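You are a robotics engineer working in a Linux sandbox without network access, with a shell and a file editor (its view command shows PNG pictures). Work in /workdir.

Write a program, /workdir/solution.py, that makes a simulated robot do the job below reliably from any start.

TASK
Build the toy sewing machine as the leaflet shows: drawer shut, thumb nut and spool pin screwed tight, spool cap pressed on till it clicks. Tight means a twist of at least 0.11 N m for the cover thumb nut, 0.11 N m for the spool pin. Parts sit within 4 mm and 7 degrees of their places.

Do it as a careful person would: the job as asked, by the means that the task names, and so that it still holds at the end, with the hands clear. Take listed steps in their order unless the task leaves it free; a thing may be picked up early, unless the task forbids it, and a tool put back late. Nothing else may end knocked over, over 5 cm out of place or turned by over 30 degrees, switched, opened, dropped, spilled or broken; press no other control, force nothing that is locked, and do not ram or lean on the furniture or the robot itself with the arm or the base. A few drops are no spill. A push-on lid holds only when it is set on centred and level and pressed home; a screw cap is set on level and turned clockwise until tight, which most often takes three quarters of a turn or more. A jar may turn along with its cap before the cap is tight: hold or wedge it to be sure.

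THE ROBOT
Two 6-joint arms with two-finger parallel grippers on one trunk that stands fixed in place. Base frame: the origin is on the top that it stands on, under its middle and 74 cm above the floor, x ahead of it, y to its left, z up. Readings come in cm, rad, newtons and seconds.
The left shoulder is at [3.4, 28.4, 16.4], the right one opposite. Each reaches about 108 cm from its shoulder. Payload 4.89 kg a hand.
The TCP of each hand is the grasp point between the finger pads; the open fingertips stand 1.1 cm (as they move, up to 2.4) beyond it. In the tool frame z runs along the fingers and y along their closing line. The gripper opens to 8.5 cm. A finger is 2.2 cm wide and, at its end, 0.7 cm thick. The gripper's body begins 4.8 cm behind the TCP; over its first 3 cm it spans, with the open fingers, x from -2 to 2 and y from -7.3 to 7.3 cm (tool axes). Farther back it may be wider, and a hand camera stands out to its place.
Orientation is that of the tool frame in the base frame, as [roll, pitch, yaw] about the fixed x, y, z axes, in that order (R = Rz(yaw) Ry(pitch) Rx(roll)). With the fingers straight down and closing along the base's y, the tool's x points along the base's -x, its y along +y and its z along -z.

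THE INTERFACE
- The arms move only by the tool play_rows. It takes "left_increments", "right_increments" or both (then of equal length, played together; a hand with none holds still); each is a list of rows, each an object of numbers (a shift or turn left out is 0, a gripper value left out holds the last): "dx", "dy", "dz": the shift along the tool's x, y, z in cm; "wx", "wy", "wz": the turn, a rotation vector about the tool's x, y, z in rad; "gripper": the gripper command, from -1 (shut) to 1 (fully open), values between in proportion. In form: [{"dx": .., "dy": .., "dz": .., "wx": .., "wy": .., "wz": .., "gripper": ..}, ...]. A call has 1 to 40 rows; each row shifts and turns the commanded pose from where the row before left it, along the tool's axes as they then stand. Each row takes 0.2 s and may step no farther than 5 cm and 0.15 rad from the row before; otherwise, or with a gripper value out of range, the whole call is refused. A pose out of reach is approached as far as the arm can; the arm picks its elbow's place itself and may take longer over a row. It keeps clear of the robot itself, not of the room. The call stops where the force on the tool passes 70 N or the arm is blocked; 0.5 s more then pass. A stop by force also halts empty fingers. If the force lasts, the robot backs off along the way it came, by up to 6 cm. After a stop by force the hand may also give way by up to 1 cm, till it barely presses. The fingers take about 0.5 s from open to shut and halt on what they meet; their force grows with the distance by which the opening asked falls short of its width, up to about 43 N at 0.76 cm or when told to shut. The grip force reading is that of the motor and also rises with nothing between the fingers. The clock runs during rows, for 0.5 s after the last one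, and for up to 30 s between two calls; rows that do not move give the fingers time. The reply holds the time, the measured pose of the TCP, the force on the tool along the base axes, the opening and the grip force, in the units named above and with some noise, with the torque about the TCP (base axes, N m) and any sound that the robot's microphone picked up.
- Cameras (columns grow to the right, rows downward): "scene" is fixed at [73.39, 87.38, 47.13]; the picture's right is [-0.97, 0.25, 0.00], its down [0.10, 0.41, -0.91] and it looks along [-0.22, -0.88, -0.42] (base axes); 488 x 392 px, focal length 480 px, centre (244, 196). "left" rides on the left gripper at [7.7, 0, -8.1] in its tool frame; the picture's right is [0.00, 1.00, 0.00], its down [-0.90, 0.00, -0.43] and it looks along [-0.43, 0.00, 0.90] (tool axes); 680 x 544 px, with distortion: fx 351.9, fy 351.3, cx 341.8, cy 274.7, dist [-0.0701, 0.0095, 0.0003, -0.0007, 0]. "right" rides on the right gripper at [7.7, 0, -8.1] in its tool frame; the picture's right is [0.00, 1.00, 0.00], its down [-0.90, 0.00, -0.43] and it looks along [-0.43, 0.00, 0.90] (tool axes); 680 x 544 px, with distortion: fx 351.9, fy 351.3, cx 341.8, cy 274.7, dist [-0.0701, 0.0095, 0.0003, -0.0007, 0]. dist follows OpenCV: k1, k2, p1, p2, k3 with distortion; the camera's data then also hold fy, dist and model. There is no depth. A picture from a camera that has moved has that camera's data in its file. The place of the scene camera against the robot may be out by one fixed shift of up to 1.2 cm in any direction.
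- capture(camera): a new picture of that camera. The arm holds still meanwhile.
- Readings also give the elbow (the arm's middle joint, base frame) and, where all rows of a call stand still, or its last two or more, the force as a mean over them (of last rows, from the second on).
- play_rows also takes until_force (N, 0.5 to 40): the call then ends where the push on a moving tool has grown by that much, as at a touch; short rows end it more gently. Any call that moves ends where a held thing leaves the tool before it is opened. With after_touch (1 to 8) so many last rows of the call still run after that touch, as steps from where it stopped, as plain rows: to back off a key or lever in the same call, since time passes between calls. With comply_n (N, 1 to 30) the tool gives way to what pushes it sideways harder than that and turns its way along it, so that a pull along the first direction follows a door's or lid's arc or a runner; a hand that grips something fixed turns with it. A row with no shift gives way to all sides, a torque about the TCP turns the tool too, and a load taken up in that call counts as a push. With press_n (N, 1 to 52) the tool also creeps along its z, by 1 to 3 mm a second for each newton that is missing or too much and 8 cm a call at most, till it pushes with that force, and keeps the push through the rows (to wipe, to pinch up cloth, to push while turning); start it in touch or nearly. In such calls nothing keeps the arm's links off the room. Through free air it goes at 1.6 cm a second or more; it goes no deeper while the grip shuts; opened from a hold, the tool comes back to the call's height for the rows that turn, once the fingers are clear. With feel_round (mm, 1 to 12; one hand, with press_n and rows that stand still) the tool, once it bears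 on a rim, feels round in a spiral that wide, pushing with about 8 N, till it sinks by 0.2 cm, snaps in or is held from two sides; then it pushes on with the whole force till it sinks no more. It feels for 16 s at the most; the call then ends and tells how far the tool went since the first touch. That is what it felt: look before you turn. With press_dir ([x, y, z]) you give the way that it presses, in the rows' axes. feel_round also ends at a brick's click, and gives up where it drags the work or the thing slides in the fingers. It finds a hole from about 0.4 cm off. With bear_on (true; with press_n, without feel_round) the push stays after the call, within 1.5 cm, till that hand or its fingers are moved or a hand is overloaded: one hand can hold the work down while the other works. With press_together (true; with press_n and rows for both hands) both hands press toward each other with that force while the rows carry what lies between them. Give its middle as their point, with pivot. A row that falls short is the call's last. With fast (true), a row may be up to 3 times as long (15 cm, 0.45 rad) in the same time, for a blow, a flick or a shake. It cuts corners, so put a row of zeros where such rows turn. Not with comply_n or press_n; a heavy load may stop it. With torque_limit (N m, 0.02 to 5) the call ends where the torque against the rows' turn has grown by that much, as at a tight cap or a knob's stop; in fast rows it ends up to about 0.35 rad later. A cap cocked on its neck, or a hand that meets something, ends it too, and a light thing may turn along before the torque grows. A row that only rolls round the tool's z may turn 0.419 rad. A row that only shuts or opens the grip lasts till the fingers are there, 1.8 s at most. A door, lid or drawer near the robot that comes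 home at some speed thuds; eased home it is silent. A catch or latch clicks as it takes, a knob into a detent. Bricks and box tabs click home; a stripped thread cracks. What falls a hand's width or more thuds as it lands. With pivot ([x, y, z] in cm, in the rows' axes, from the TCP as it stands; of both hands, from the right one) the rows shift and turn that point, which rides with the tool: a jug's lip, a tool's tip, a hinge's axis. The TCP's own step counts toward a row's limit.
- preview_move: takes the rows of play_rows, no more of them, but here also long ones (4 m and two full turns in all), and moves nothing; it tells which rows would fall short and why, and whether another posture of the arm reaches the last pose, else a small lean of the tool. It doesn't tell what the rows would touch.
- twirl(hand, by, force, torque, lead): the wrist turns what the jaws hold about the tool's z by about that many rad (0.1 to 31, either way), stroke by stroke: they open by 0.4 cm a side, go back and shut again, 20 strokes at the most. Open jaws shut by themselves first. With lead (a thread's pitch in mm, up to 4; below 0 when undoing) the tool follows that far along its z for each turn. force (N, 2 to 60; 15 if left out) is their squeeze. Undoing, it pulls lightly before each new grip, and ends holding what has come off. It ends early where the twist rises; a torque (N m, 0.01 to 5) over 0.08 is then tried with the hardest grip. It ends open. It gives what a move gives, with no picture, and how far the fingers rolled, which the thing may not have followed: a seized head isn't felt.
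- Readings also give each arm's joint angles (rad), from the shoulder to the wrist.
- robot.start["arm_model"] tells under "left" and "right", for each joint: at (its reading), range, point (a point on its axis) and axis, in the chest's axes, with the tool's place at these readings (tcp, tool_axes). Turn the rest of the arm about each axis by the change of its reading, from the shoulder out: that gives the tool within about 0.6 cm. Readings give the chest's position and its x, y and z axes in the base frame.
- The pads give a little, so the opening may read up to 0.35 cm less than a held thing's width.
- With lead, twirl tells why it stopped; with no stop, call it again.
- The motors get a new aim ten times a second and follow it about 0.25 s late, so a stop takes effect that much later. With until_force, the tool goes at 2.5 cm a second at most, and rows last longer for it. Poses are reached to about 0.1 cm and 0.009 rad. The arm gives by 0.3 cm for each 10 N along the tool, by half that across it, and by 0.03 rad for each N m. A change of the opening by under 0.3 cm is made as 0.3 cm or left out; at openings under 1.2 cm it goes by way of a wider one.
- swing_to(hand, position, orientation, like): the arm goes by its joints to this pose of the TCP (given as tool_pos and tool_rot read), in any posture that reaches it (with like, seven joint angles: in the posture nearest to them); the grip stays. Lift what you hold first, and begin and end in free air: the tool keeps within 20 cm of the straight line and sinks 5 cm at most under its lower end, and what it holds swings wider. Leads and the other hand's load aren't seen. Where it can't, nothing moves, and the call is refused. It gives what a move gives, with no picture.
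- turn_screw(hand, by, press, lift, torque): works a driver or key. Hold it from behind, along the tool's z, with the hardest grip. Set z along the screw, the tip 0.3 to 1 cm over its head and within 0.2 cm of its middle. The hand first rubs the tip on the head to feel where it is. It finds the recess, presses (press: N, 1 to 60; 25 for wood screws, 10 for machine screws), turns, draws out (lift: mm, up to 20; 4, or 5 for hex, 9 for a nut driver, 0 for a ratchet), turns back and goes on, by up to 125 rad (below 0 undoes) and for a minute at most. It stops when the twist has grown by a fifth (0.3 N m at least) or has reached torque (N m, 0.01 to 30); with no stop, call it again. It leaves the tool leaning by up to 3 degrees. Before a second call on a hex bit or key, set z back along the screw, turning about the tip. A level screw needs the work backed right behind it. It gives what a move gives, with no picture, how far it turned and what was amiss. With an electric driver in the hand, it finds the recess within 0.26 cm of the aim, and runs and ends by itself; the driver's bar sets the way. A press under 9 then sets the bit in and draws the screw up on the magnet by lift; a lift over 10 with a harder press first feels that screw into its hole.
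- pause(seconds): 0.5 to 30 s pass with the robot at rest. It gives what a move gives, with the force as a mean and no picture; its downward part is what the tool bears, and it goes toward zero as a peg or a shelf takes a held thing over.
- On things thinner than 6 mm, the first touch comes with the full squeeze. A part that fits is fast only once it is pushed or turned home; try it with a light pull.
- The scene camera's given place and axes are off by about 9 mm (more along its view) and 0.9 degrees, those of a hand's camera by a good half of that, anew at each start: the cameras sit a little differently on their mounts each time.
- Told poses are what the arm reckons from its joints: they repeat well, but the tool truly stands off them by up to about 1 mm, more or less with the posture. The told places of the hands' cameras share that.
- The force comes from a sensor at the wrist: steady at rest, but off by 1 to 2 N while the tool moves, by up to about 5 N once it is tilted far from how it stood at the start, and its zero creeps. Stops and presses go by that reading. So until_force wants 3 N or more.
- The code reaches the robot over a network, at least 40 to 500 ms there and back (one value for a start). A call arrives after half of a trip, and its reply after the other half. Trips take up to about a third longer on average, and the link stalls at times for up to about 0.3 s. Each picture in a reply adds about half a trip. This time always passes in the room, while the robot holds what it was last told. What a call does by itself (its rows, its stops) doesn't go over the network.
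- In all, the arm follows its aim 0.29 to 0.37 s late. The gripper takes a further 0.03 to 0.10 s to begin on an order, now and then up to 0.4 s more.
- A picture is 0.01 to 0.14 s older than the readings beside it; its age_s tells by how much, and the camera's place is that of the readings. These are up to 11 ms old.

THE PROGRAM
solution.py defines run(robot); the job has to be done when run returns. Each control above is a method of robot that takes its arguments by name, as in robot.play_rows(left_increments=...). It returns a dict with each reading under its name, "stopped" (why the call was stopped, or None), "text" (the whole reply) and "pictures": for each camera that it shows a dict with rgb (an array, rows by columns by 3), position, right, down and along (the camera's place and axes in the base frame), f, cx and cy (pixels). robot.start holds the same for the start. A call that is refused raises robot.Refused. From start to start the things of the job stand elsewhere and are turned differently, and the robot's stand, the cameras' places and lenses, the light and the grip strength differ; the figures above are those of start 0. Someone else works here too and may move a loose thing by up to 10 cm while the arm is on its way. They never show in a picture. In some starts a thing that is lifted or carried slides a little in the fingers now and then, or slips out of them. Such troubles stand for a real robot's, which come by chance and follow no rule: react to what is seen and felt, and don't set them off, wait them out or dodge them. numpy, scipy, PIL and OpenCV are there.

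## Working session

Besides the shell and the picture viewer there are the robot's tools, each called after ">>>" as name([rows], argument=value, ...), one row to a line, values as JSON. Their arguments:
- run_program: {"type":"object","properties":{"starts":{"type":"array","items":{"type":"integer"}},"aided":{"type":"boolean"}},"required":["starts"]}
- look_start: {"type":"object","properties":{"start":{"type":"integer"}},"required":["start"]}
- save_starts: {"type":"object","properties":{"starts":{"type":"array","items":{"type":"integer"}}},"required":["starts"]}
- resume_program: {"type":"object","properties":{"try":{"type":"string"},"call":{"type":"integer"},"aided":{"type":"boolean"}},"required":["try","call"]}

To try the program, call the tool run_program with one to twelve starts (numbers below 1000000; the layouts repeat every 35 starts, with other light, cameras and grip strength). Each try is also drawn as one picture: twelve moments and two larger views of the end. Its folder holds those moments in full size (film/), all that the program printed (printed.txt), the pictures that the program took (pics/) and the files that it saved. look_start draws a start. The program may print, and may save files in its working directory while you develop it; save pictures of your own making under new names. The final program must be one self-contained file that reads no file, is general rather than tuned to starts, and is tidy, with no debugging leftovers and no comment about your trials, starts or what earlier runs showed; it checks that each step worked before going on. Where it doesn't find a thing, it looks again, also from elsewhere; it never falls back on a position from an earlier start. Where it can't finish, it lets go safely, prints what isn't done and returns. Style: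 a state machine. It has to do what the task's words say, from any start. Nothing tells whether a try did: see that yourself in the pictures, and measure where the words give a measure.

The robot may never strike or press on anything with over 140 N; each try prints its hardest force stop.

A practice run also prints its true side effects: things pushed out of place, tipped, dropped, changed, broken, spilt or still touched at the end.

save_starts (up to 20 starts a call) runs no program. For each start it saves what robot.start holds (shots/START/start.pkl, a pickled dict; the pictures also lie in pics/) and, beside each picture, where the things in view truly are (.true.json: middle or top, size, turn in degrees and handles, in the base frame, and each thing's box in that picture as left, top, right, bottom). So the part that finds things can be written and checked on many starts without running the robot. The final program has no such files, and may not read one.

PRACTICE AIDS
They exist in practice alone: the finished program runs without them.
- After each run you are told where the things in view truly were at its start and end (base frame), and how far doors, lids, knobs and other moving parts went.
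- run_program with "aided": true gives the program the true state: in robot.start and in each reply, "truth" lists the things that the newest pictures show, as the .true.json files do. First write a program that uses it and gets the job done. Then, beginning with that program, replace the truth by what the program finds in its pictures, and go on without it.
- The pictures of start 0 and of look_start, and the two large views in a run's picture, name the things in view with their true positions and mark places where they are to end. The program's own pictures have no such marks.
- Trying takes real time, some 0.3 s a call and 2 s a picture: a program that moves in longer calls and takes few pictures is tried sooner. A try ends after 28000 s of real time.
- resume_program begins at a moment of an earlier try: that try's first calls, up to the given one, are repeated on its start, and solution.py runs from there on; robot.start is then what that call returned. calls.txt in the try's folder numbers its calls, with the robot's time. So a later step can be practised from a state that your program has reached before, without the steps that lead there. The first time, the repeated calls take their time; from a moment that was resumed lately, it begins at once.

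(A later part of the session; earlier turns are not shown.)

```bash
mkdir -p /workdir/dev && cd /workdir && cat > dev/xbase.py <<'E'
import numpy as np, cv2, pickle, json, math
from scipy.spatial.transform import Rotation as Rot

def Rz(a): return Rot.from_rotvec([0,0,a]).as_matrix()
def Ry(a): return Rot.from_rotvec([0,a,0]).as_matrix()
def Rx(a): return Rot.from_rotvec([a,0,0]).as_matrix()
DOWN=np.diag([-1.,1,-1])
CAMP=np.array([7.7,0,-8.1]); CAMA=np.array([-0.43,0,0.903])
class X:
    def __init__(s,robot):
        s.r=robot; s.last=robot.start; s.n=0; s.log=[]
    def pose(s,h):
        return np.array(s.last[h+'_tool_pos'],float), Rot.from_euler('xyz',s.last[h+'_tool_rot']).as_matrix()
    def rows(s,p0,R0,p1,R1,step=4.,ang=0.14,grip=None):
        w=Rot.from_matrix(R0.T@R1).as_rotvec()
        n=max(1,int(np.ceil(np.linalg.norm(p1-p0)/step)),int(np.ceil(np.linalg.norm(w)/ang)))
        out=[];R=R0
        for i in range(n):
            d=R.T@(p1-p0)/n
            row=dict(dx=float(d[0]),dy=float(d[1]),dz=float(d[2]),wx=float(w[0]/n),wy=float(w[1]/n),wz=float(w[2]/n))
            if grip is not None: row['gripper']=grip
            out.append(row); R=R@Rot.from_rotvec(w/n).as_matrix()
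        return out
    def play(s,h,rows,**k):
        for i in range(0,len(rows),40):
            s.last=s.r.play_rows(**{h+'_increments':rows[i:i+40]},**k)
            if s.last['stopped']: print('stopped',s.last['stopped']);break
        return s.last
    def move(s,h,p,R=None,step=4.,grip=None,**k):
        p0,R0=s.pose(h)
        if R is None: R=R0
        r=s.play(h,s.rows(p0,R0,np.array(p,float),R,step,grip=grip),**k)
        p1,R1=s.pose(h)
        print('move',h,np.round(p,2),'err',np.round(p1-p,2),np.round(Rot.from_matrix(R1@R.T).as_rotvec(),3),'t',r['time'],'F',r[h+'_wrist_force'])
        return r
    def cap(s,cam):
        r=s.r.capture(camera=cam)
        s.log.append(dict(cam=cam,pic=r['pictures'][cam],truth=r.get('truth'),read={k:v for k,v in r.items() if k not in('pictures','truth')},prev={k:v for k,v in s.last.items() if k not in('pictures','truth')}))
        return r
    def look(s,h,target,dist,R):
        p=np.array(target,float)-R@CAMA*dist-R@CAMP
        s.move(h,p,R); return s.cap(h)
    def save(s):
        pickle.dump(s.log,open('log.pkl','wb'))
E
cat dev/xbase.py > solution.py; cat >> solution.py <<'E'
def run(robot):
    x=X(robot)
    print(robot.start.get('truth'))
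    print([a for a in dir(robot) if not a.startswith('_')])
    x.move('right',[45,-45,35],DOWN)
    print(x.last['text']); print(x.last.keys(), x.last['pictures'].keys())
    x.move('left',[42,15,35],Rz(-1.5)@DOWN)
    R=Rz(-2.9)@Ry(-0.35)@DOWN
    r=x.look('left',[14,6,15],40,R)
    print(r['text'],r.keys())
    print(x.last['text'])
    for y in(-8,6,20):
        for xx,z in ((11,21),(17,9)):
            x.look('left',[xx,y,z],22,R)
    x.cap('scene')
    x.save()
E
```

```text
(no output)
```

>>> run_program(starts=[0], aided=true)

```text
start 0: the program ran to its end; ended at 25 s after 17 calls; force stops 0; side effects: none; picture: runs/004_start0/film.png
truly, at the start (base frame, cm): toy drawer middle [57.5, -28.5, 2.0], turned -148.0 degrees; toy bobbin middle [45.0, 43.7, 1.1], turned 23.0 degrees; toy needle plate middle [54.5, -15.0, 2.2], turned 90.0 degrees; toy thimble middle [60.4, 20.9, 0.9], turned 81.0 degrees; toy pincushion middle [57.9, 8.0, 2.5], turned -75.0 degrees; toy pillar middle [38.3, 25.5, 4.9], turned -106.0 degrees; tension knob middle [52.4, 36.5, 4.0], turned 90.0 degrees; toy arm middle [33.5, -20.6, 4.6], turned 90.0 degrees; handwheel shaft middle [47.0, -19.9, 4.1], turned 90.0 degrees; top cover middle [40.5, -23.0, 1.7], turned 90.0 degrees; needle bar middle [34.0, 32.4, 6.0], turned 90.0 degrees; presser bar middle [34.0, 37.6, 6.7], turned 90.0 degrees; toy spool middle [29.8, 1.5, 3.2], turned -108.0 degrees; cover thumb nut middle [54.4, 42.2, 1.7], turned -131.0 degrees; spool pin middle [48.9, 30.0, 2.2], turned 123.0 degrees; spool cap middle [51.7, 0.2, 1.7], turned -78.0 degrees
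truly, at the end (base frame, cm): toy drawer middle [57.5, -28.5, 2.0], turned -148.0 degrees; toy bobbin middle [45.0, 43.7, 1.1], turned 23.0 degrees; toy needle plate middle [54.5, -15.0, 2.2], turned 90.0 degrees; toy thimble middle [60.4, 20.9, 0.9], turned 81.0 degrees; toy pincushion middle [57.9, 8.0, 2.5], turned -75.0 degrees; toy pillar middle [38.3, 25.5, 4.9], turned -106.0 degrees; tension knob middle [52.4, 36.5, 4.0], turned 90.0 degrees; toy arm middle [33.5, -20.6, 4.6], turned 90.0 degrees; handwheel shaft middle [47.0, -19.9, 4.1], turned 90.0 degrees; top cover middle [40.5, -23.0, 1.7], turned 90.0 degrees; needle bar middle [34.0, 32.4, 6.0], turned 90.0 degrees; presser bar middle [34.0, 37.6, 6.7], turned 90.0 degrees; toy spool middle [29.8, 1.5, 3.2], turned -108.0 degrees; cover thumb nut middle [54.4, 42.2, 1.7], turned -131.0 degrees; spool pin middle [48.9, 30.0, 2.2], turned 123.0 degrees; spool cap middle [51.7, 0.2, 1.7], turned -78.0 degrees
 [3.136, 0.002, 3.14]
right_wrist_force: [0.2, 0.2, -0.6]
right_moment: [-0.03, 0.03, 0.0]
right_finger_gap: 8.51
right_grasp_force: 0.1
right_joint angles: [-0.429, -0.297, 0.0, 1.813, 1.515, 1.566, -0.429]
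right_elbow: [-5.0, -36.21, 57.0]
right joints allow a turn about the tool's z of: [3.491, -2.618]
chest position: [0.0, 0.0, 16.39]
chest axes: [[1.0, -0.0001, 0.0], [0.0001, 1.0, 0.0], [0.0, 0.0, 1.0]]
dict_keys(['stopped', 'text', 'time', 'left_tool_pos', 'left_tool_rot', 'left_wrist_force', 'left_moment', 'left_finger_gap', 'left_grasp_force', 'left_joint angles', 'left_elbow', 'right_tool_pos', 'right_tool_rot', 'right_wrist_force', 'right_moment', 'right_finger_gap', 'right_grasp_force', 'right_joint angles', 'right_elbow', "right joints allow a turn about the tool's z of", 'chest position', 'chest axes', 'truth', 'pictures']) dict_keys([])
move left [42 15 35] err [-0.04  0.02 -0.05] [ 0.002 -0.     0.   ] t 5.6 F [-0.3, 0.2, 0.1]
move left [31.99 10.43 38.06] err [-0.02 -0.    0.04] [-0.004 -0.002 -0.001] t 8.8 F [-0.5, 0.0, -0.6]
taken dict_keys(['stopped', 'text', 'taken', 'truth', 'pictures'])
time: 8.8
left_tool_pos: [31.97, 10.43, 38.1]
left_tool_rot: [3.137, 0.349, 0.239]
left_wrist_force: [-0.5, 0.0, -0.6]
left_moment: [-0.02, -0.03, 0.01]
left_finger_gap: 8.51
left_grasp_force: 0.1
left_joint angles: [0.412, -0.131, 0.0, 1.573, 1.162, 1.358, -2.519]
left_elbow: [0.7, 43.6, 58.5]
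right_tool_pos: [44.99, -45.0, 34.97]
right_tool_rot: [3.14, -0.002, 3.14]
right_wrist_force: [0.4, 0.3, 0.0]
right_moment: [-0.04, 0.07, 0.01]
right_finger_gap: 8.51
right_grasp_force: 0.0
right_joint angles: [-0.426, -0.295, 0.0, 1.812, 1.515, 1.571, -0.424]
right_elbow: [-5.0, -36.27, 57.1]
left joints allow a turn about the tool's z of: [0.524, -5.585]
chest position: [0.0, 0.0, 16.39]
chest axes: [[1.0, 0.0, 0.0], [0.0, 1.0, 0.0], [0.0, 0.0, 1.0]]
move left [16.52 -6.64 31.45] err [-0.02  0.03 -0.03] [ 0.004 -0.    -0.002] t 11.6 F [-0.4, 0.4, -0.9]
move left [22.52 -6.64 19.45] err [ 0.07 -0.    0.  ] [ 0.001  0.003 -0.001] t 14.0 F [-0.9, 0.1, -1.1]
move left [16.52  7.36 31.45] err [-0.1  -0.03 -0.05] [-0.003 -0.002  0.001] t 16.6 F [-0.3, 0.5, -1.5]
move left [22.52  7.36 19.45] err [0.07 0.09 0.03] [ 0.002  0.005 -0.002] t 19.1 F [-0.3, 0.6, -1.2]
move left [16.52 21.36 31.45] err [-0.15 -0.04 -0.02] [-0.003 -0.007  0.006] t 21.7 F [-0.2, 0.0, -1.3]
move left [22.52 21.36 19.45] err [-0.    0.03 -0.01] [ 0.001  0.003 -0.005] t 24.1 F [-0.7, 0.5, -1.4]
```

```bash
cd /workdir && ls -R runs/004_start0; cat runs/004_start0/calls.txt; head -c 3500 runs/004_start0/printed.txt
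```

```text
runs/004_start0:
calls.txt
film
film.png
log.pkl
pics
printed.txt
solution.py

runs/004_start0/film:
00_0s.png
01_6s.png
02_6s.png
03_12s.png
04_12s.png
05_17s.png
06_17s.png
07_22s.png
08_22s.png
09_25s.png
10_25s.png
11_25s.png

runs/004_start0/pics:
000_left.json
000_left.png
000_right.json
000_right.png
000_scene.json
000_scene.png
005_left.json
005_left.png
008_left.json
008_left.png
010_left.json
010_left.png
012_left.json
012_left.png
015_left.json
015_left.png
017_left.json
017_left.png
020_left.json
020_left.png
021_scene.json
021_scene.png
1 2.4 s play_rows
2 5.6 s play_rows
3 8.8 s play_rows
4 9.1 s capture
5 11.6 s play_rows
6 12.0 s capture
7 14.0 s play_rows
8 14.4 s capture
9 16.6 s play_rows
10 17.1 s capture
11 19.1 s play_rows
12 19.5 s capture
13 21.7 s play_rows
14 22.1 s capture
15 24.1 s play_rows
16 24.5 s capture
17 25.0 s capture
[{'name': 'toy drawer', 'centre': [57.5, -28.5, 2.0], 'size': [4.9, 7.5, 2.0], 'yaw': -148.0, 'tilt': 0, 'foot_top_z': [1.0, 3.0]}, {'name': 'toy bobbin', 'centre': [45.0, 43.7, 1.1], 'size': [2.1, 2.0, 1.2], 'yaw': 23.0, 'tilt': 43, 'foot_top_z': [-0.2, 2.5]}, {'name': 'toy needle plate', 'centre': [54.5, -15.0, 2.2], 'size': [7.6, 4.8, 0.9], 'yaw': 90.0, 'tilt': 0, 'foot_top_z': [1.7, 2.6]}, {'name': 'toy thimble', 'centre': [60.4, 20.9, 0.9], 'size': [1.9, 1.9, 2.2], 'yaw': 81.0, 'tilt': 89, 'foot_top_z': [-0.3, 2.2]}, {'name': 'toy pincushion', 'centre': [57.9, 8.0, 2.5], 'size': [3.3, 3.3, 3.0], 'yaw': -75.0, 'tilt': 0, 'foot_top_z': [1.0, 4.0]}, {'name': 'toy pillar', 'centre': [38.3, 25.5, 4.9], 'size': [5.0, 4.2, 7.8], 'yaw': -106.0, 'tilt': 0, 'foot_top_z': [1.0, 8.8]}, {'name': 'tension knob', 'centre': [52.4, 36.5, 4.0], 'size': [2.8, 2.8, 3.0], 'yaw': 90.0, 'tilt': 93, 'foot_top_z': [2.5, 5.4]},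 {'name': 'toy arm', 'centre': [33.5, -20.6, 4.6], 'size': [19.2, 4.2, 7.1], 'yaw': 90.0, 'tilt': 0, 'foot_top_z': [1.0, 8.1]}, {'name': 'handwheel shaft', 'centre': [47.0, -19.9, 4.1], 'size': [14.0, 5.6, 5.6], 'yaw': 90.0, 'tilt': 0, 'foot_top_z': [1.3, 6.9]}, {'name': 'top cover', 'centre': [40.5, -23.0, 1.7], 'size': [14.0, 4.2, 1.4], 'yaw': 90.0, 'tilt': 0, 'foot_top_z': [1.0, 2.4]}, {'name': 'needle bar', 'centre': [34.0, 32.4, 6.0], 'size': [1.4, 1.4, 9.9], 'yaw': 90.0, 'tilt': 0, 'foot_top_z': [1.0, 10.9]}, {'name': 'presser bar', 'centre': [34.0, 37.6, 6.7], 'size': [1.4, 1.4, 11.3], 'yaw': 90.0, 'tilt': 0, 'foot_top_z': [1.0, 12.3]}, {'name': 'toy spool', 'centre': [29.8, 1.5, 3.2], 'size': [3.1, 2.9, 4.4], 'yaw': -108.0, 'tilt': 0, 'foot_top_z': [1.0, 5.4]}, {'name': 'cover thumb nut', 'centre': [54.4, 42.2, 1.7], 'size': [2.5, 2.4, 1.4], 'yaw': -131.0, 'tilt': 0, 'foot_top_z': [1.0, 2.4]}, {'name': 'spool pin', 'centre': [48.9, 30.0, 2.2], 'size': [2.5, 2.5, 7.4], 'yaw': 123.0, 'tilt': 90, 'foot_top_z': [0.8, 3.7]}, {'name': 'spool cap', 'centre': [51.7, 0.2, 1.7], 'size': [1.8, 1.8, 1.4], 'yaw': -78.0, 'tilt': 0, 'foot_top_z': [1.0, 2.4]}]
['Refused', 'start']
move right [ 45 -45  35] err [-0.05  0.01 -0.03] [ 0.006 -0.002 -0.002] t 2.4 F [0.2, 0.2, -0.6]
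time: 2.4
left_tool_pos: [42.37, 21.33, 33.69]
left_tool_rot: [3.142, 0.0, 3.141]
left_wrist_force: [0.5, 0.0, -0.3]
left_moment: [-0.01, 0.08, 0.0]
left_finger_gap: 8.51
left_grasp_force: 0.1
left_joint angles: [0.19, -0.227, 0.0, 1.796, 1.569, 1.571, 0.19]
left_elbow: [-3.53, 43.11, 57.78]
right_tool_pos: [44.95, -44.99, 34.97]
right_tool_rot: [3.136, 0.002, 3.14]
right_wrist_force: [0.2, 0.2, -0.6]
right_moment: [-0.03, 0.03, 0.0]
right_finger_gap: 8.51
right_grasp_force: 0.1
right_joint angles: [-0.429, -0.297, 0.0, 1.813, 1.515, 1.566, -0.429]
right_elbow: [-5.0, -36.21, 57.0]
right joints allow a turn about the tool's z of: [3.491, -2.618]
chest position: [0.0, 0.0, 16.39]
chest axes: [[1.0, -0.0001, 0.0], [0.0001, 1.0, 0.0], [0.0, 0.0, 1.0]]
dict_keys(['stopped', 'text', 'time', 'left_tool_pos', 'left_tool_rot', 'left_wrist_force', 'left_moment', 'left_finger_gap', 'left_grasp_force', 'left_joint angles', 'left_elbow', 'right_tool_pos', 'right_tool_rot', 'right_wrist_force', 'right_moment', 'right_finger_gap', 'right_grasp_force', 'right_joint angles', 'right_elbow', "right joints allow a turn about the tool's z of", 'chest position', 'chest axes', 'truth', 'pictures']) dict_keys([])
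move left [42 15 35] err [-0.04  0.02 -0.05] [ 0.002 -0.     0.   ] t 5.6 F [-0.3
```

View /workdir/runs/004_start0/film.png

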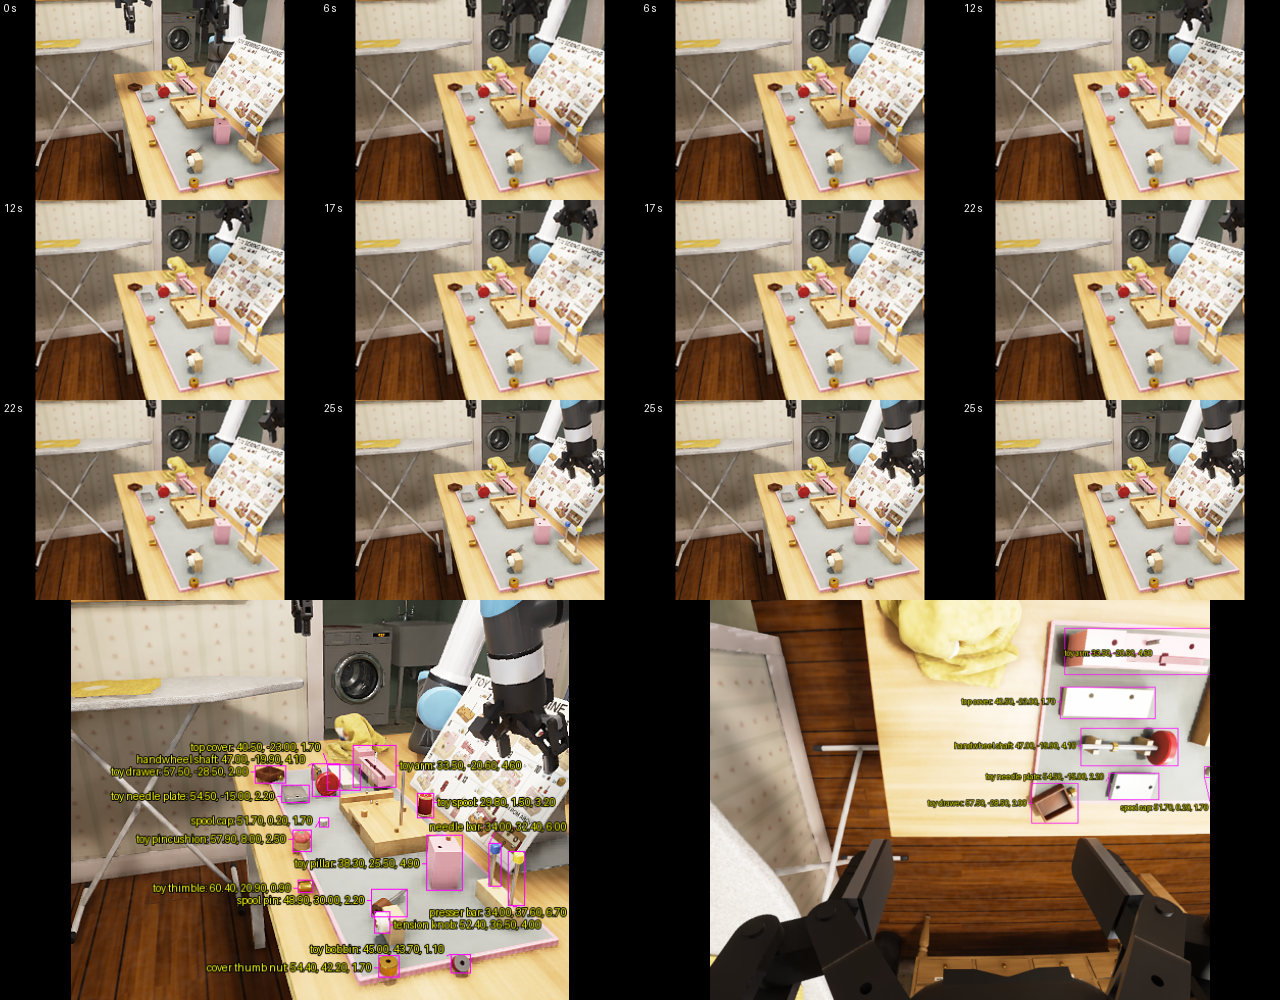

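```bash
cd /workdir && cat > dev/mont.py <<'E'
import sys,cv2,numpy as np
# mont.py out cols scale rot files...
out=sys.argv[1];cols=int(sys.argv[2]);sc=float(sys.argv[3]);rot=int(sys.argv[4])
ims=[]
for f in sys.argv[5:]:
    crop=None
    if ':' in f: f,c=f.split(':');crop=list(map(int,c.split(',')))
    im=cv2.imread(f)
    if crop: im=im[crop[1]:crop[3],crop[0]:crop[2]]
    if rot: im=cv2.rotate(im,cv2.ROTATE_180)
    im=cv2.resize(im,None,fx=sc,fy=sc,interpolation=cv2.INTER_CUBIC if sc>1 else cv2.INTER_AREA)
    t='/'.join(f.split('/')[-3::2])[-26:]
    cv2.putText(im,t,(3,13),0,0.45,(0,0,0),3);cv2.putText(im,t,(3,13),0,0.45,(0,255,255),1)
    ims.append(im)
H=max(i.shape[0] for i in ims);W=max(i.shape[1] for i in ims)
rows=(len(ims)+cols-1)//cols
M=np.zeros((rows*H,cols*W,3),np.uint8)
for k,i in enumerate(ims): M[k//cols*H:k//cols*H+i.shape[0],k%cols*W:k%cols*W+i.shape[1]]=i
cv2.imwrite(out,M)
E
mkdir -p tmp; P=runs/004_start0/pics; python3 dev/mont.py tmp/a.png 1 2 1 $P/005_left.png;  python3 dev/mont.py tmp/b.png 3 0.9 1 $P/{017,012,008,020,015,010}_left.png
```

```text
(no output)
```

View /workdir/tmp/a.png

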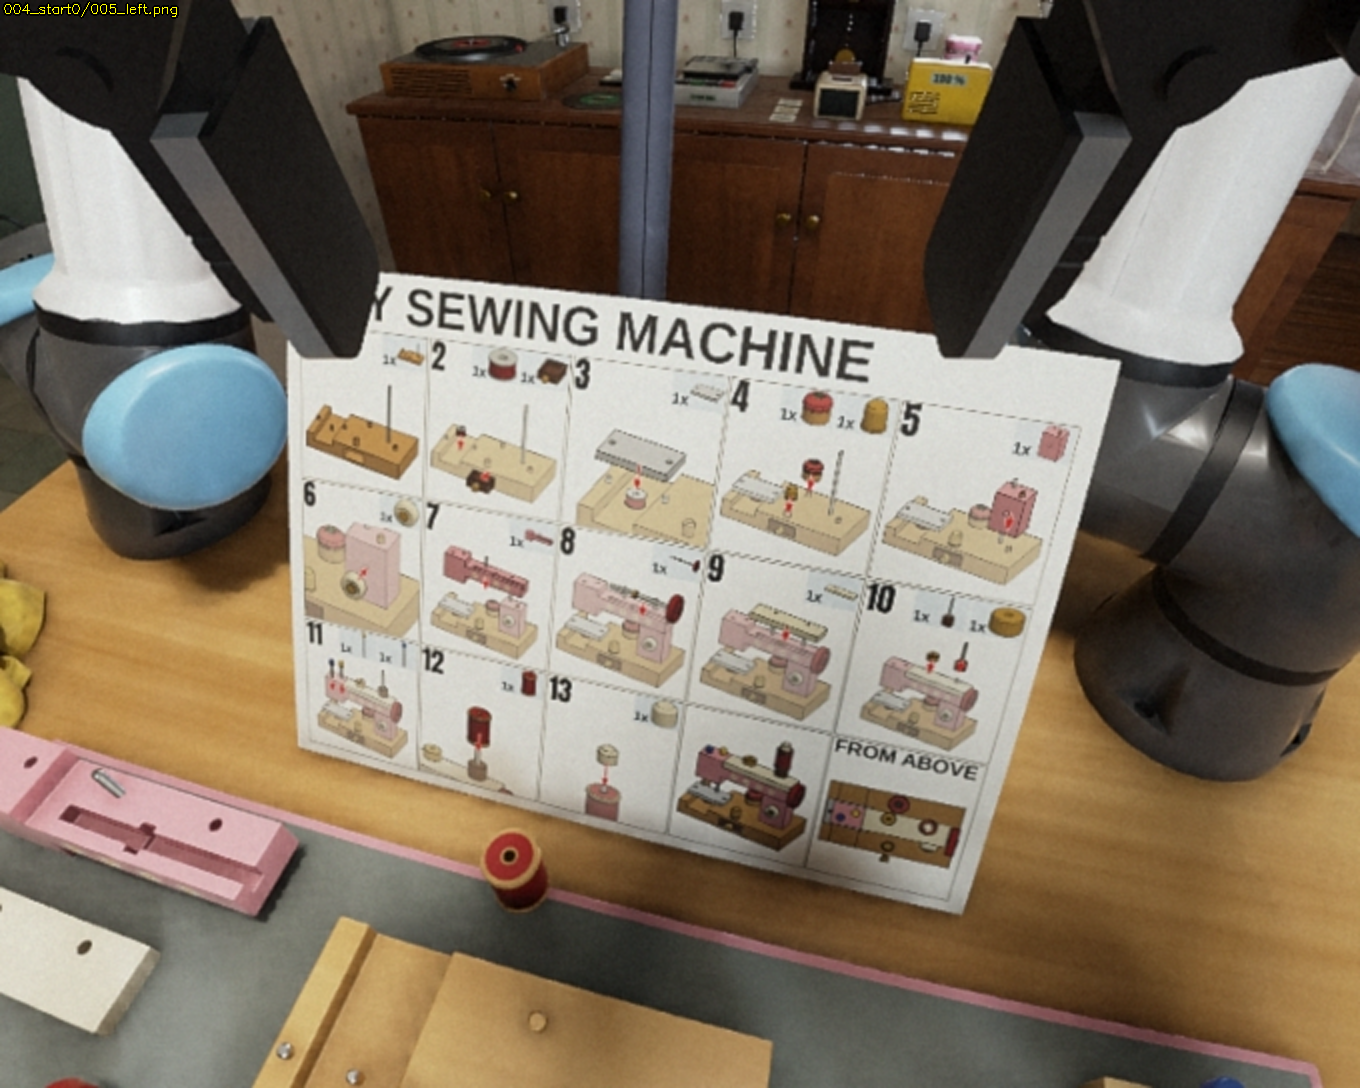

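View /workdir/tmp/b.png

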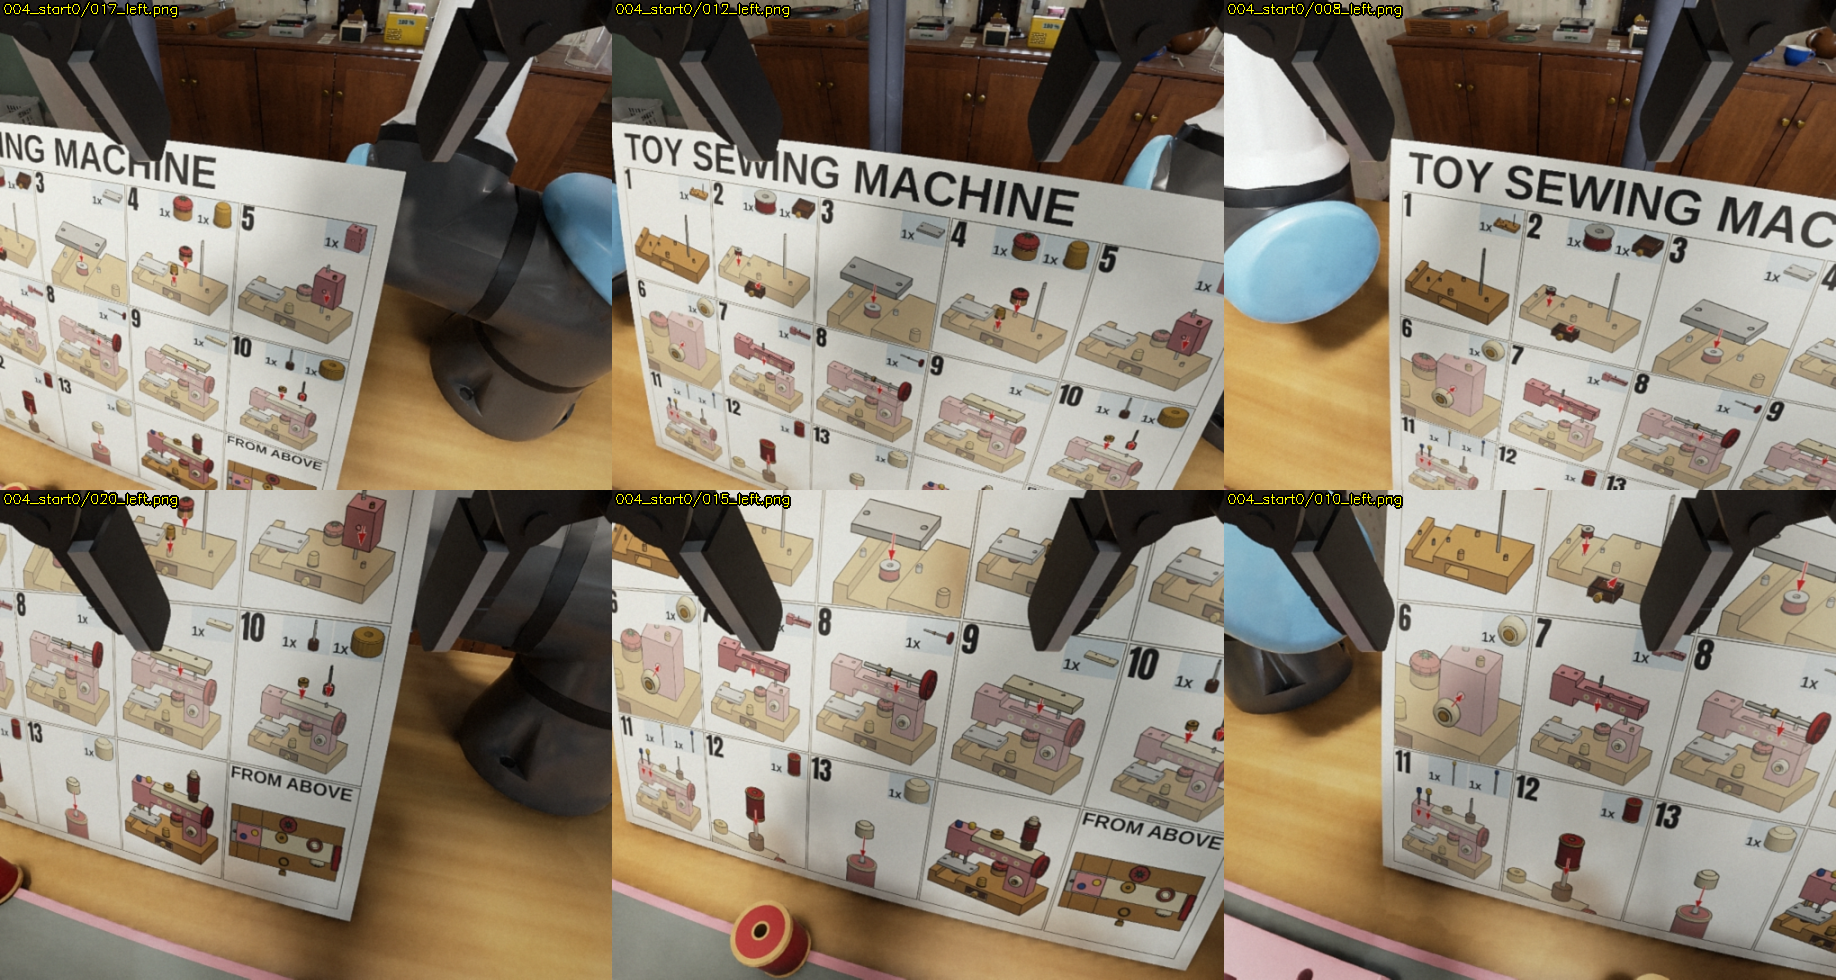

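```bash
cd /workdir && cat > dev/tab2.py <<'E'
import json,glob,sys,os,numpy as np
D={}
for s in sorted(int(x) for x in os.listdir('shots')):
    for f in glob.glob(f'shots/{s}/pics/*.true.json'):
        for t in json.load(open(f))['things']:
            D.setdefault(s,{})[t['name']]=t
names=list(D[0])
nom={n:np.array(D[0][n]['centre'])-[34,37.6,0] for n in names}
fixed=['toy needle plate','tension knob','toy arm','handwheel shaft','top cover','needle bar','presser bar']
for s,v in D.items():
    o=np.array(v['presser bar']['centre'])*[1,1,0]
    out=[]
    for n in names:
        if n not in v: out.append(n+' UNSEEN');continue
        t=v[n];c=np.array(t['centre'])
        if n in fixed:
            if np.abs(c-o-nom[n]).max()>0.2: out.append(f"{n.split()[-1]} {t['centre']} y{t['yaw']:.0f} t{t['tilt']}")
        elif t['tilt']!=(90 if n=='spool pin' else 0) or t['foot_top_z'][0]<0.5: out.append(f"{n.split()[-1]} z{c[2]} t{t['tilt']}")
    print(s,o[:2]-[34,37.6],'; '.join(out), set(v)-set(names) or '')
print({n:{tuple(v[n]['size']) for v in D.values() if n in v} for n in names})
E
python3 dev/tab2.py; python3 dev/mont.py tmp/a.png 4 1 0 shots/{2,3,5,6,7,8,11,12,13,14,15,16}/pics/000_scene.png
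```

```text
0 [0. 0.] bobbin z1.1 t43; thimble z0.9 t89 
1 [  5. -15.] arm [28.6, -42.9, 3.4] y147 t12 
2 [5. 0.] spool z1.5 t90 
3 [  5. -10.] pillar z2.5 t90; arm [30.6, -34.7, 3.5] y154 t12; spool z1.5 t90; nut z1.2 t29 
4 [5. 0.] arm [32.2, -26.8, 3.2] y-63 t4; cover [44.1, -21.1, 1.7] y96 t0; spool z1.5 t90; pin z1.2 t90 
5 [  5. -15.] drawer z1.7 t14; thimble z0.9 t89; arm [29.5, -40.7, 3.5] y141 t13; shaft [55.2, -46.1, 2.2] y-58 t11; spool z1.5 t90; nut z1.3 t40 
6 [5. 0.] thimble z0.9 t89; arm [35.6, -19.9, 4.6] y90 t0; shaft [62.5, -1.6, 2.7] y-90 t16 
7 [5. 0.] arm [38.3, -23.3, 4.6] y69 t0; shaft [65.0, -2.2, 2.2] y-149 t17; cover [48.2, -22.5, 1.7] y-91 t0 
8 [ 5. -5.] drawer z1.7 t16; arm [29.8, -36.0, 3.5] y-166 t12; spool z1.5 t90 
9 [5. 0.] drawer z1.8 t12 
10 [ 5. -5.] thimble z1.0 t90 
11 [  5. -15.] pincushion z2.0 t24; arm [28.3, -36.6, 3.4] y175 t11; spool z1.5 t90 
12 [ 5. -5.] drawer z1.7 t13; bobbin z1.0 t90; thimble z0.9 t89; arm [38.0, -29.5, 4.6] y87 t0 
13 [ 5. -5.] bobbin z1.2 t44; shaft [64.9, -1.8, 2.2] y-169 t17; spool z1.5 t90 
14 [5. 0.] cover [45.4, -20.4, 1.7] y-88 t0; pin z1.3 t89 
15 [  5. -10.] nut z1.3 t35 
16 [5. 5.] drawer z2.1 t14; bobbin z1.2 t42; pillar z2.5 t90; shaft [61.8, -29.2, 1.7] y32 t14; cover [48.2, -16.5, 1.7] y-94 t0; spool z1.5 t90 
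17 [5. 0.] nut z1.2 t28 
18 [5. 0.] thimble z0.9 t89; spool z1.5 t90 
19 [5. 5.] drawer z1.8 t18; thimble z0.9 t89 
20 [5. 0.] pincushion z2.0 t26; nut z1.3 t33 
21 [5. 5.] pincushion z1.6 t89; spool z1.5 t90 
22 [  5. -10.] drawer z2.0 t14; arm [43.7, -30.0, 3.9] y85 t8; shaft [61.5, -37.1, 2.2] y-10 t6; cover [30.5, -37.5, 0.7] y-96 t0; nut z1.2 t30; pin z2.3 t89 
23 [  5. -10.] drawer z1.9 t17; spool z1.5 t90 
{'toy drawer': {(4.9, 7.5, 2.0)}, 'toy bobbin': {(2.1, 2.0, 1.2)}, 'toy needle plate': {(7.6, 4.8, 0.9)}, 'toy thimble': {(1.9, 1.9, 2.2)}, 'toy pincushion': {(3.3, 3.3, 3.0)}, 'toy pillar': {(5.0, 4.2, 7.8)}, 'tension knob': {(2.8, 2.8, 3.0)}, 'toy arm': {(19.2, 4.2, 7.1)}, 'handwheel shaft': {(14.0, 5.6, 5.6)}, 'top cover': {(14.0, 4.2, 1.4)}, 'needle bar': {(1.4, 1.4, 9.9)}, 'presser bar': {(1.4, 1.4, 11.3)}, 'toy spool': {(3.1, 2.9, 4.4)}, 'cover thumb nut': {(2.5, 2.4, 1.4)}, 'spool pin': {(2.5, 2.5, 7.4)}, 'spool cap': {(1.8, 1.8, 1.4)}}
```

View /workdir/tmp/a.png

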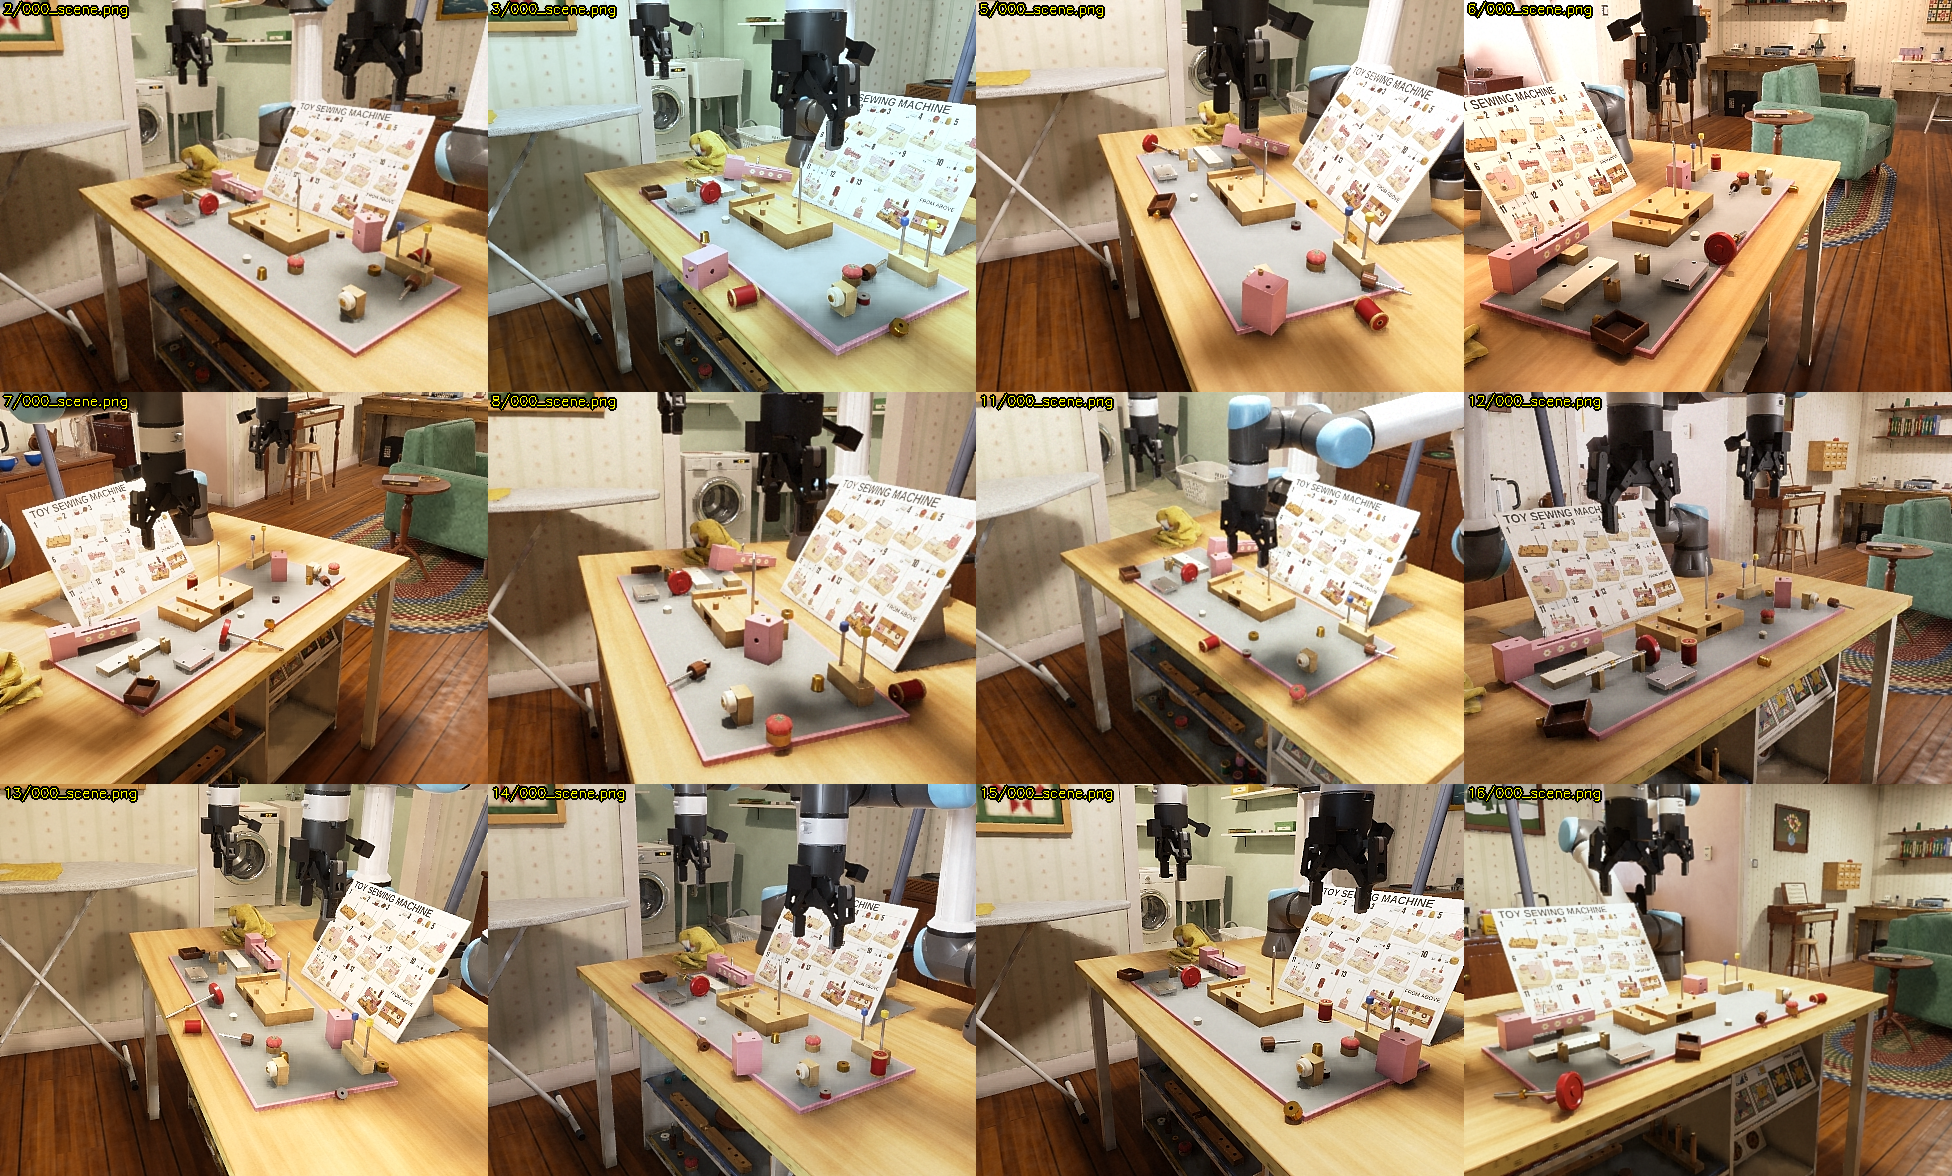

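```bash
cd /workdir && cat dev/xbase.py > solution.py; cat >> solution.py <<'E'
def run(robot):
    x=X(robot)
    T={t['name']:t for t in robot.start['truth']}
    o=np.array(T['presser bar']['centre'])*[1,1,0]-[34,37.6,0]
    base=o+[41,6,4]
    tall=[(np.array(t['centre'][:2]),t['foot_top_z'][1],max(t['size'])/2) for t in T.values()]+[((base+[0,5,0])[:2],17,1)]
    def view(h,c,yaw,tilt,dist):
        R=Rz(yaw)@Ry(-tilt)@DOWN
        while True:
            p=np.array(c,float)-R@CAMA*dist-R@CAMP
            pts=[p+R@np.array(q) for q in([0,5,1.5],[0,-5,1.5],[0,7.5,-5],[0,-7.5,-5],[10,0,-8],[0,0,-5],[5,0,-15],[6,0,-25])]
            if all(q[2]>3 for q in pts) and all(q[2]>z+2 for q in pts for xy,z,r in tall if np.linalg.norm(q[:2]-xy)<r+4): break
            dist+=0.5
        p0,R0=x.pose(h)
        up=max(p0[2],21.);a=np.r_[p0[:2],up];b=np.r_[p[:2],max(p[2],21.)]
        w0=x.yaw[h]
        rows=x.rows(p0,R0,a,R0)
        Rm=Rz((w0+yaw)/2)@DOWN
        rows+=x.rows(a,R0,(a+b)/2,Rm)+x.rows((a+b)/2,Rm,b,R)+x.rows(b,R,p,R)
        x.yaw[h]=yaw
        x.play(h,rows); x.cap(h); x.log[-1]['what']=x.what
        print(len(x.log)-1,x.what,h,yaw,tilt,dist,np.round(x.pose(h)[0]-p,2))
    x.yaw=dict(left=0,right=0)
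    x.move('left',[40,50,35],DOWN)
    for h,park in(('right',[40,-50,35]),('left',[40,50,35])):
        x.what='base'
        for yaw,tilt,d in((0,0,35),(1.57,0,30),(2.4 if h=='left' else -2.4,0.2,30),(-1.57,0,30)):
            view(h,base,yaw,tilt,d)
        for n,t in T.items():
            if (t['centre'][1]<base[1])!=(h=='right'): continue
            x.what=n
            for yaw,tilt in((0,-0.44),(1.57,0.35),(0,0.6),(-1.57,0.35),(-2.7 if h=='right' else -3.1,0.6)):
                view(h,t['centre'],yaw,tilt,13)
        x.what='base'
        if h=='left':
            for dy in(-7,0,6):
                for yaw,tilt in((0,-0.44),(-3.1,0.6)):
                    view(h,base+[0,dy,0],yaw,tilt,15)
            view(h,base+[5,0,-1],-3.1,0.8,15)
        p,R=x.pose(h); x.move(h,[p[0],p[1],30],R);x.move(h,[p[0],p[1],33],Rz(x.yaw[h]/2)@DOWN)
        x.move(h,park,DOWN)
    x.save()
E
```

```text
(no output)
```

>>> run_program(starts=[9], aided=true)

```text
start 9: the program ran to its end; ended at 534 s after 197 calls; force stops 0; side effects: toy leaflet is still touched; picture: runs/005_start9/film.png
truly, at the start (base frame, cm): toy drawer middle [63.2, -33.8, 1.8], turned -125.0 degrees; toy bobbin middle [55.4, 30.8, 1.6], turned -132.0 degrees; toy needle plate middle [59.5, -15.0, 2.2], turned 90.0 degrees; toy thimble middle [63.0, 27.4, 2.1], turned -143.0 degrees; toy pincushion middle [54.8, -7.6, 2.5], turned -16.0 degrees; toy pillar middle [63.4, 8.6, 4.9], turned -31.0 degrees; tension knob middle [57.4, 36.5, 4.0], turned 90.0 degrees; toy arm middle [38.5, -20.6, 4.6], turned 90.0 degrees; handwheel shaft middle [52.0, -19.9, 4.1], turned 90.0 degrees; top cover middle [45.5, -23.0, 1.7], turned 90.0 degrees; needle bar middle [39.0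, 32.4, 6.0], turned 90.0 degrees; presser bar middle [39.0, 37.6, 6.7], turned 90.0 degrees; toy spool middle [35.8, 16.2, 3.2], turned -121.0 degrees; cover thumb nut middle [49.8, 23.4, 1.7], turned 101.0 degrees; spool pin middle [54.6, 16.8, 2.2], turned -29.0 degrees; spool cap middle [54.7, 8.6, 1.7], turned 103.0 degrees
truly, at the end (base frame, cm): toy drawer middle [63.3, -34.2, 1.8], turned -127.0 degrees; toy bobbin middle [58.1, 30.8, 1.6], turned -134.0 degrees; toy needle plate middle [60.4, -15.1, 2.2], turned 87.0 degrees; toy thimble middle [65.6, 27.1, 2.1], turned -145.0 degrees; toy pincushion middle [56.1, -7.5, 2.5], turned -18.0 degrees; toy pillar middle [66.7, 8.1, 4.7], turned -30.0 degrees; tension knob middle [60.7, 36.4, 4.0], turned 87.0 degrees; toy arm middle [39.2, -19.8, 4.6], turned 87.0 degrees; handwheel shaft middle [52.7, -19.7, 4.1], turned 87.0 degrees; top cover middle [46.1, -22.5, 1.7], turned 87.0 degrees; needle bar middle [42.2, 33.2, 6.0], turned 86.0 degrees; presser bar middle [42.3, 38.3, 6.7], turned 87.0 degrees; toy spool middle [46.4, 21.3, 2.5], turned -57.0 degrees; cover thumb nut middle [52.3, 23.6, 1.7], turned 99.0 degrees; spool pin middle [57.5, 16.9, 2.3], turned -15.0 degrees; spool cap middle [57.5, 8.7, 1.7], turned 99.0 degrees
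3 0.04 0.03]
65 presser bar left 0 0.6 22.5 [ 0.82 -0.13  5.53]
66 presser bar left -1.57 0.35 20.0 [ 0.3  -0.44  0.1 ]
67 presser bar left -3.1 0.6 22.5 [-1.12  0.33  5.32]
68 toy spool left 0 -0.44 16.5 [-0.    0.01 -0.04]
69 toy spool left 1.57 0.35 23.0 [ 0.03 -0.01  0.14]
stopped stopped in row 20 (left hand): the arm was blocked; the commanded pose is now the measured one
70 toy spool left 0 0.6 15.5 [ 0.41 -0.16  6.7 ]
71 toy spool left -1.57 0.35 17.5 [-0.07 -0.05  0.06]
72 toy spool left -3.1 0.6 31.0 [ 0.02  0.02 -0.04]
73 cover thumb nut left 0 -0.44 16.0 [ 0.07  0.01 -0.  ]
74 cover thumb nut left 1.57 0.35 19.0 [-0.09 -0.   -0.03]
stopped stopped in row 19 (left hand): the arm was blocked (forearm on something outside); the commanded pose is now the measured one
75 cover thumb nut left 0 0.6 29.5 [ 0.63 -0.12  4.46]
76 cover thumb nut left -1.57 0.35 16.5 [0.02 0.03 0.02]
77 cover thumb nut left -3.1 0.6 15.5 [-0.06  0.01 -0.  ]
78 spool pin left 0 -0.44 21.0 [0.02 0.   0.03]
79 spool pin left 1.57 0.35 28.0 [-0.11 -0.03 -0.01]
80 spool pin left 0 0.6 29.5 [0.03 0.02 0.02]
81 spool pin left -1.57 0.35 14.5 [0.04 0.04 0.07]
82 spool pin left -3.1 0.6 14.5 [ 0.01 -0.03  0.06]
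83 spool cap left 0 -0.44 21.5 [-0.01  0.04 -0.02]
84 spool cap left 1.57 0.35 22.5 [ 0.   -0.01 -0.04]
85 spool cap left 0 0.6 29.0 [-0.05  0.02 -0.  ]
86 spool cap left -1.57 0.35 23.0 [ 0.05 -0.01  0.01]
stopped stopped in row 19 (left hand): the arm was blocked (upper arm on something outside); the commanded pose is now the measured one
87 spool cap left -3.1 0.6 25.5 [-0.4   0.18  9.18]
88 base left 0 -0.44 15 [-0.   -0.01 -0.01]
89 base left -3.1 0.6 15 [-0.01  0.03 -0.03]
90 base left 0 -0.44 27.0 [-0.02 -0.06  0.07]
91 base left -3.1 0.6 20.0 [-0.01  0.08 -0.06]
92 base left 0 -0.44 27.0 [ 0.    0.01 -0.05]
93 base left -3.1 0.6 17.5 [ 0.05 -0.01  0.06]
stopped stopped in row 14 (left hand): the arm was blocked (upper arm on something outside); the commanded pose is now the measured one
94 base left -3.1 0.8 28.0 [-1.91  0.55  9.69]
stopped stopped in row 3 (left hand): the arm was blocked (upper arm on something outside); the commanded pose is now the measured one
move left [64.43  7.19 30.  ] err [-0.08 -0.07 -0.81] [-0.002 -0.014 -0.   ] t 527.2 F [-1.8, 1.0, 1.0]
move left [64.43  7.19 33.  ] err [-0.02  0.07 -0.02] [-0.002  0.006  0.002] t 530.5 F [-0.3, -0.3, -0.6]
move left [40 50 35] err [ 0.1   0.   -0.03] [-0.001 -0.003  0.002] t 533.9 F [-0.4, -0.5, 0.0]
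```

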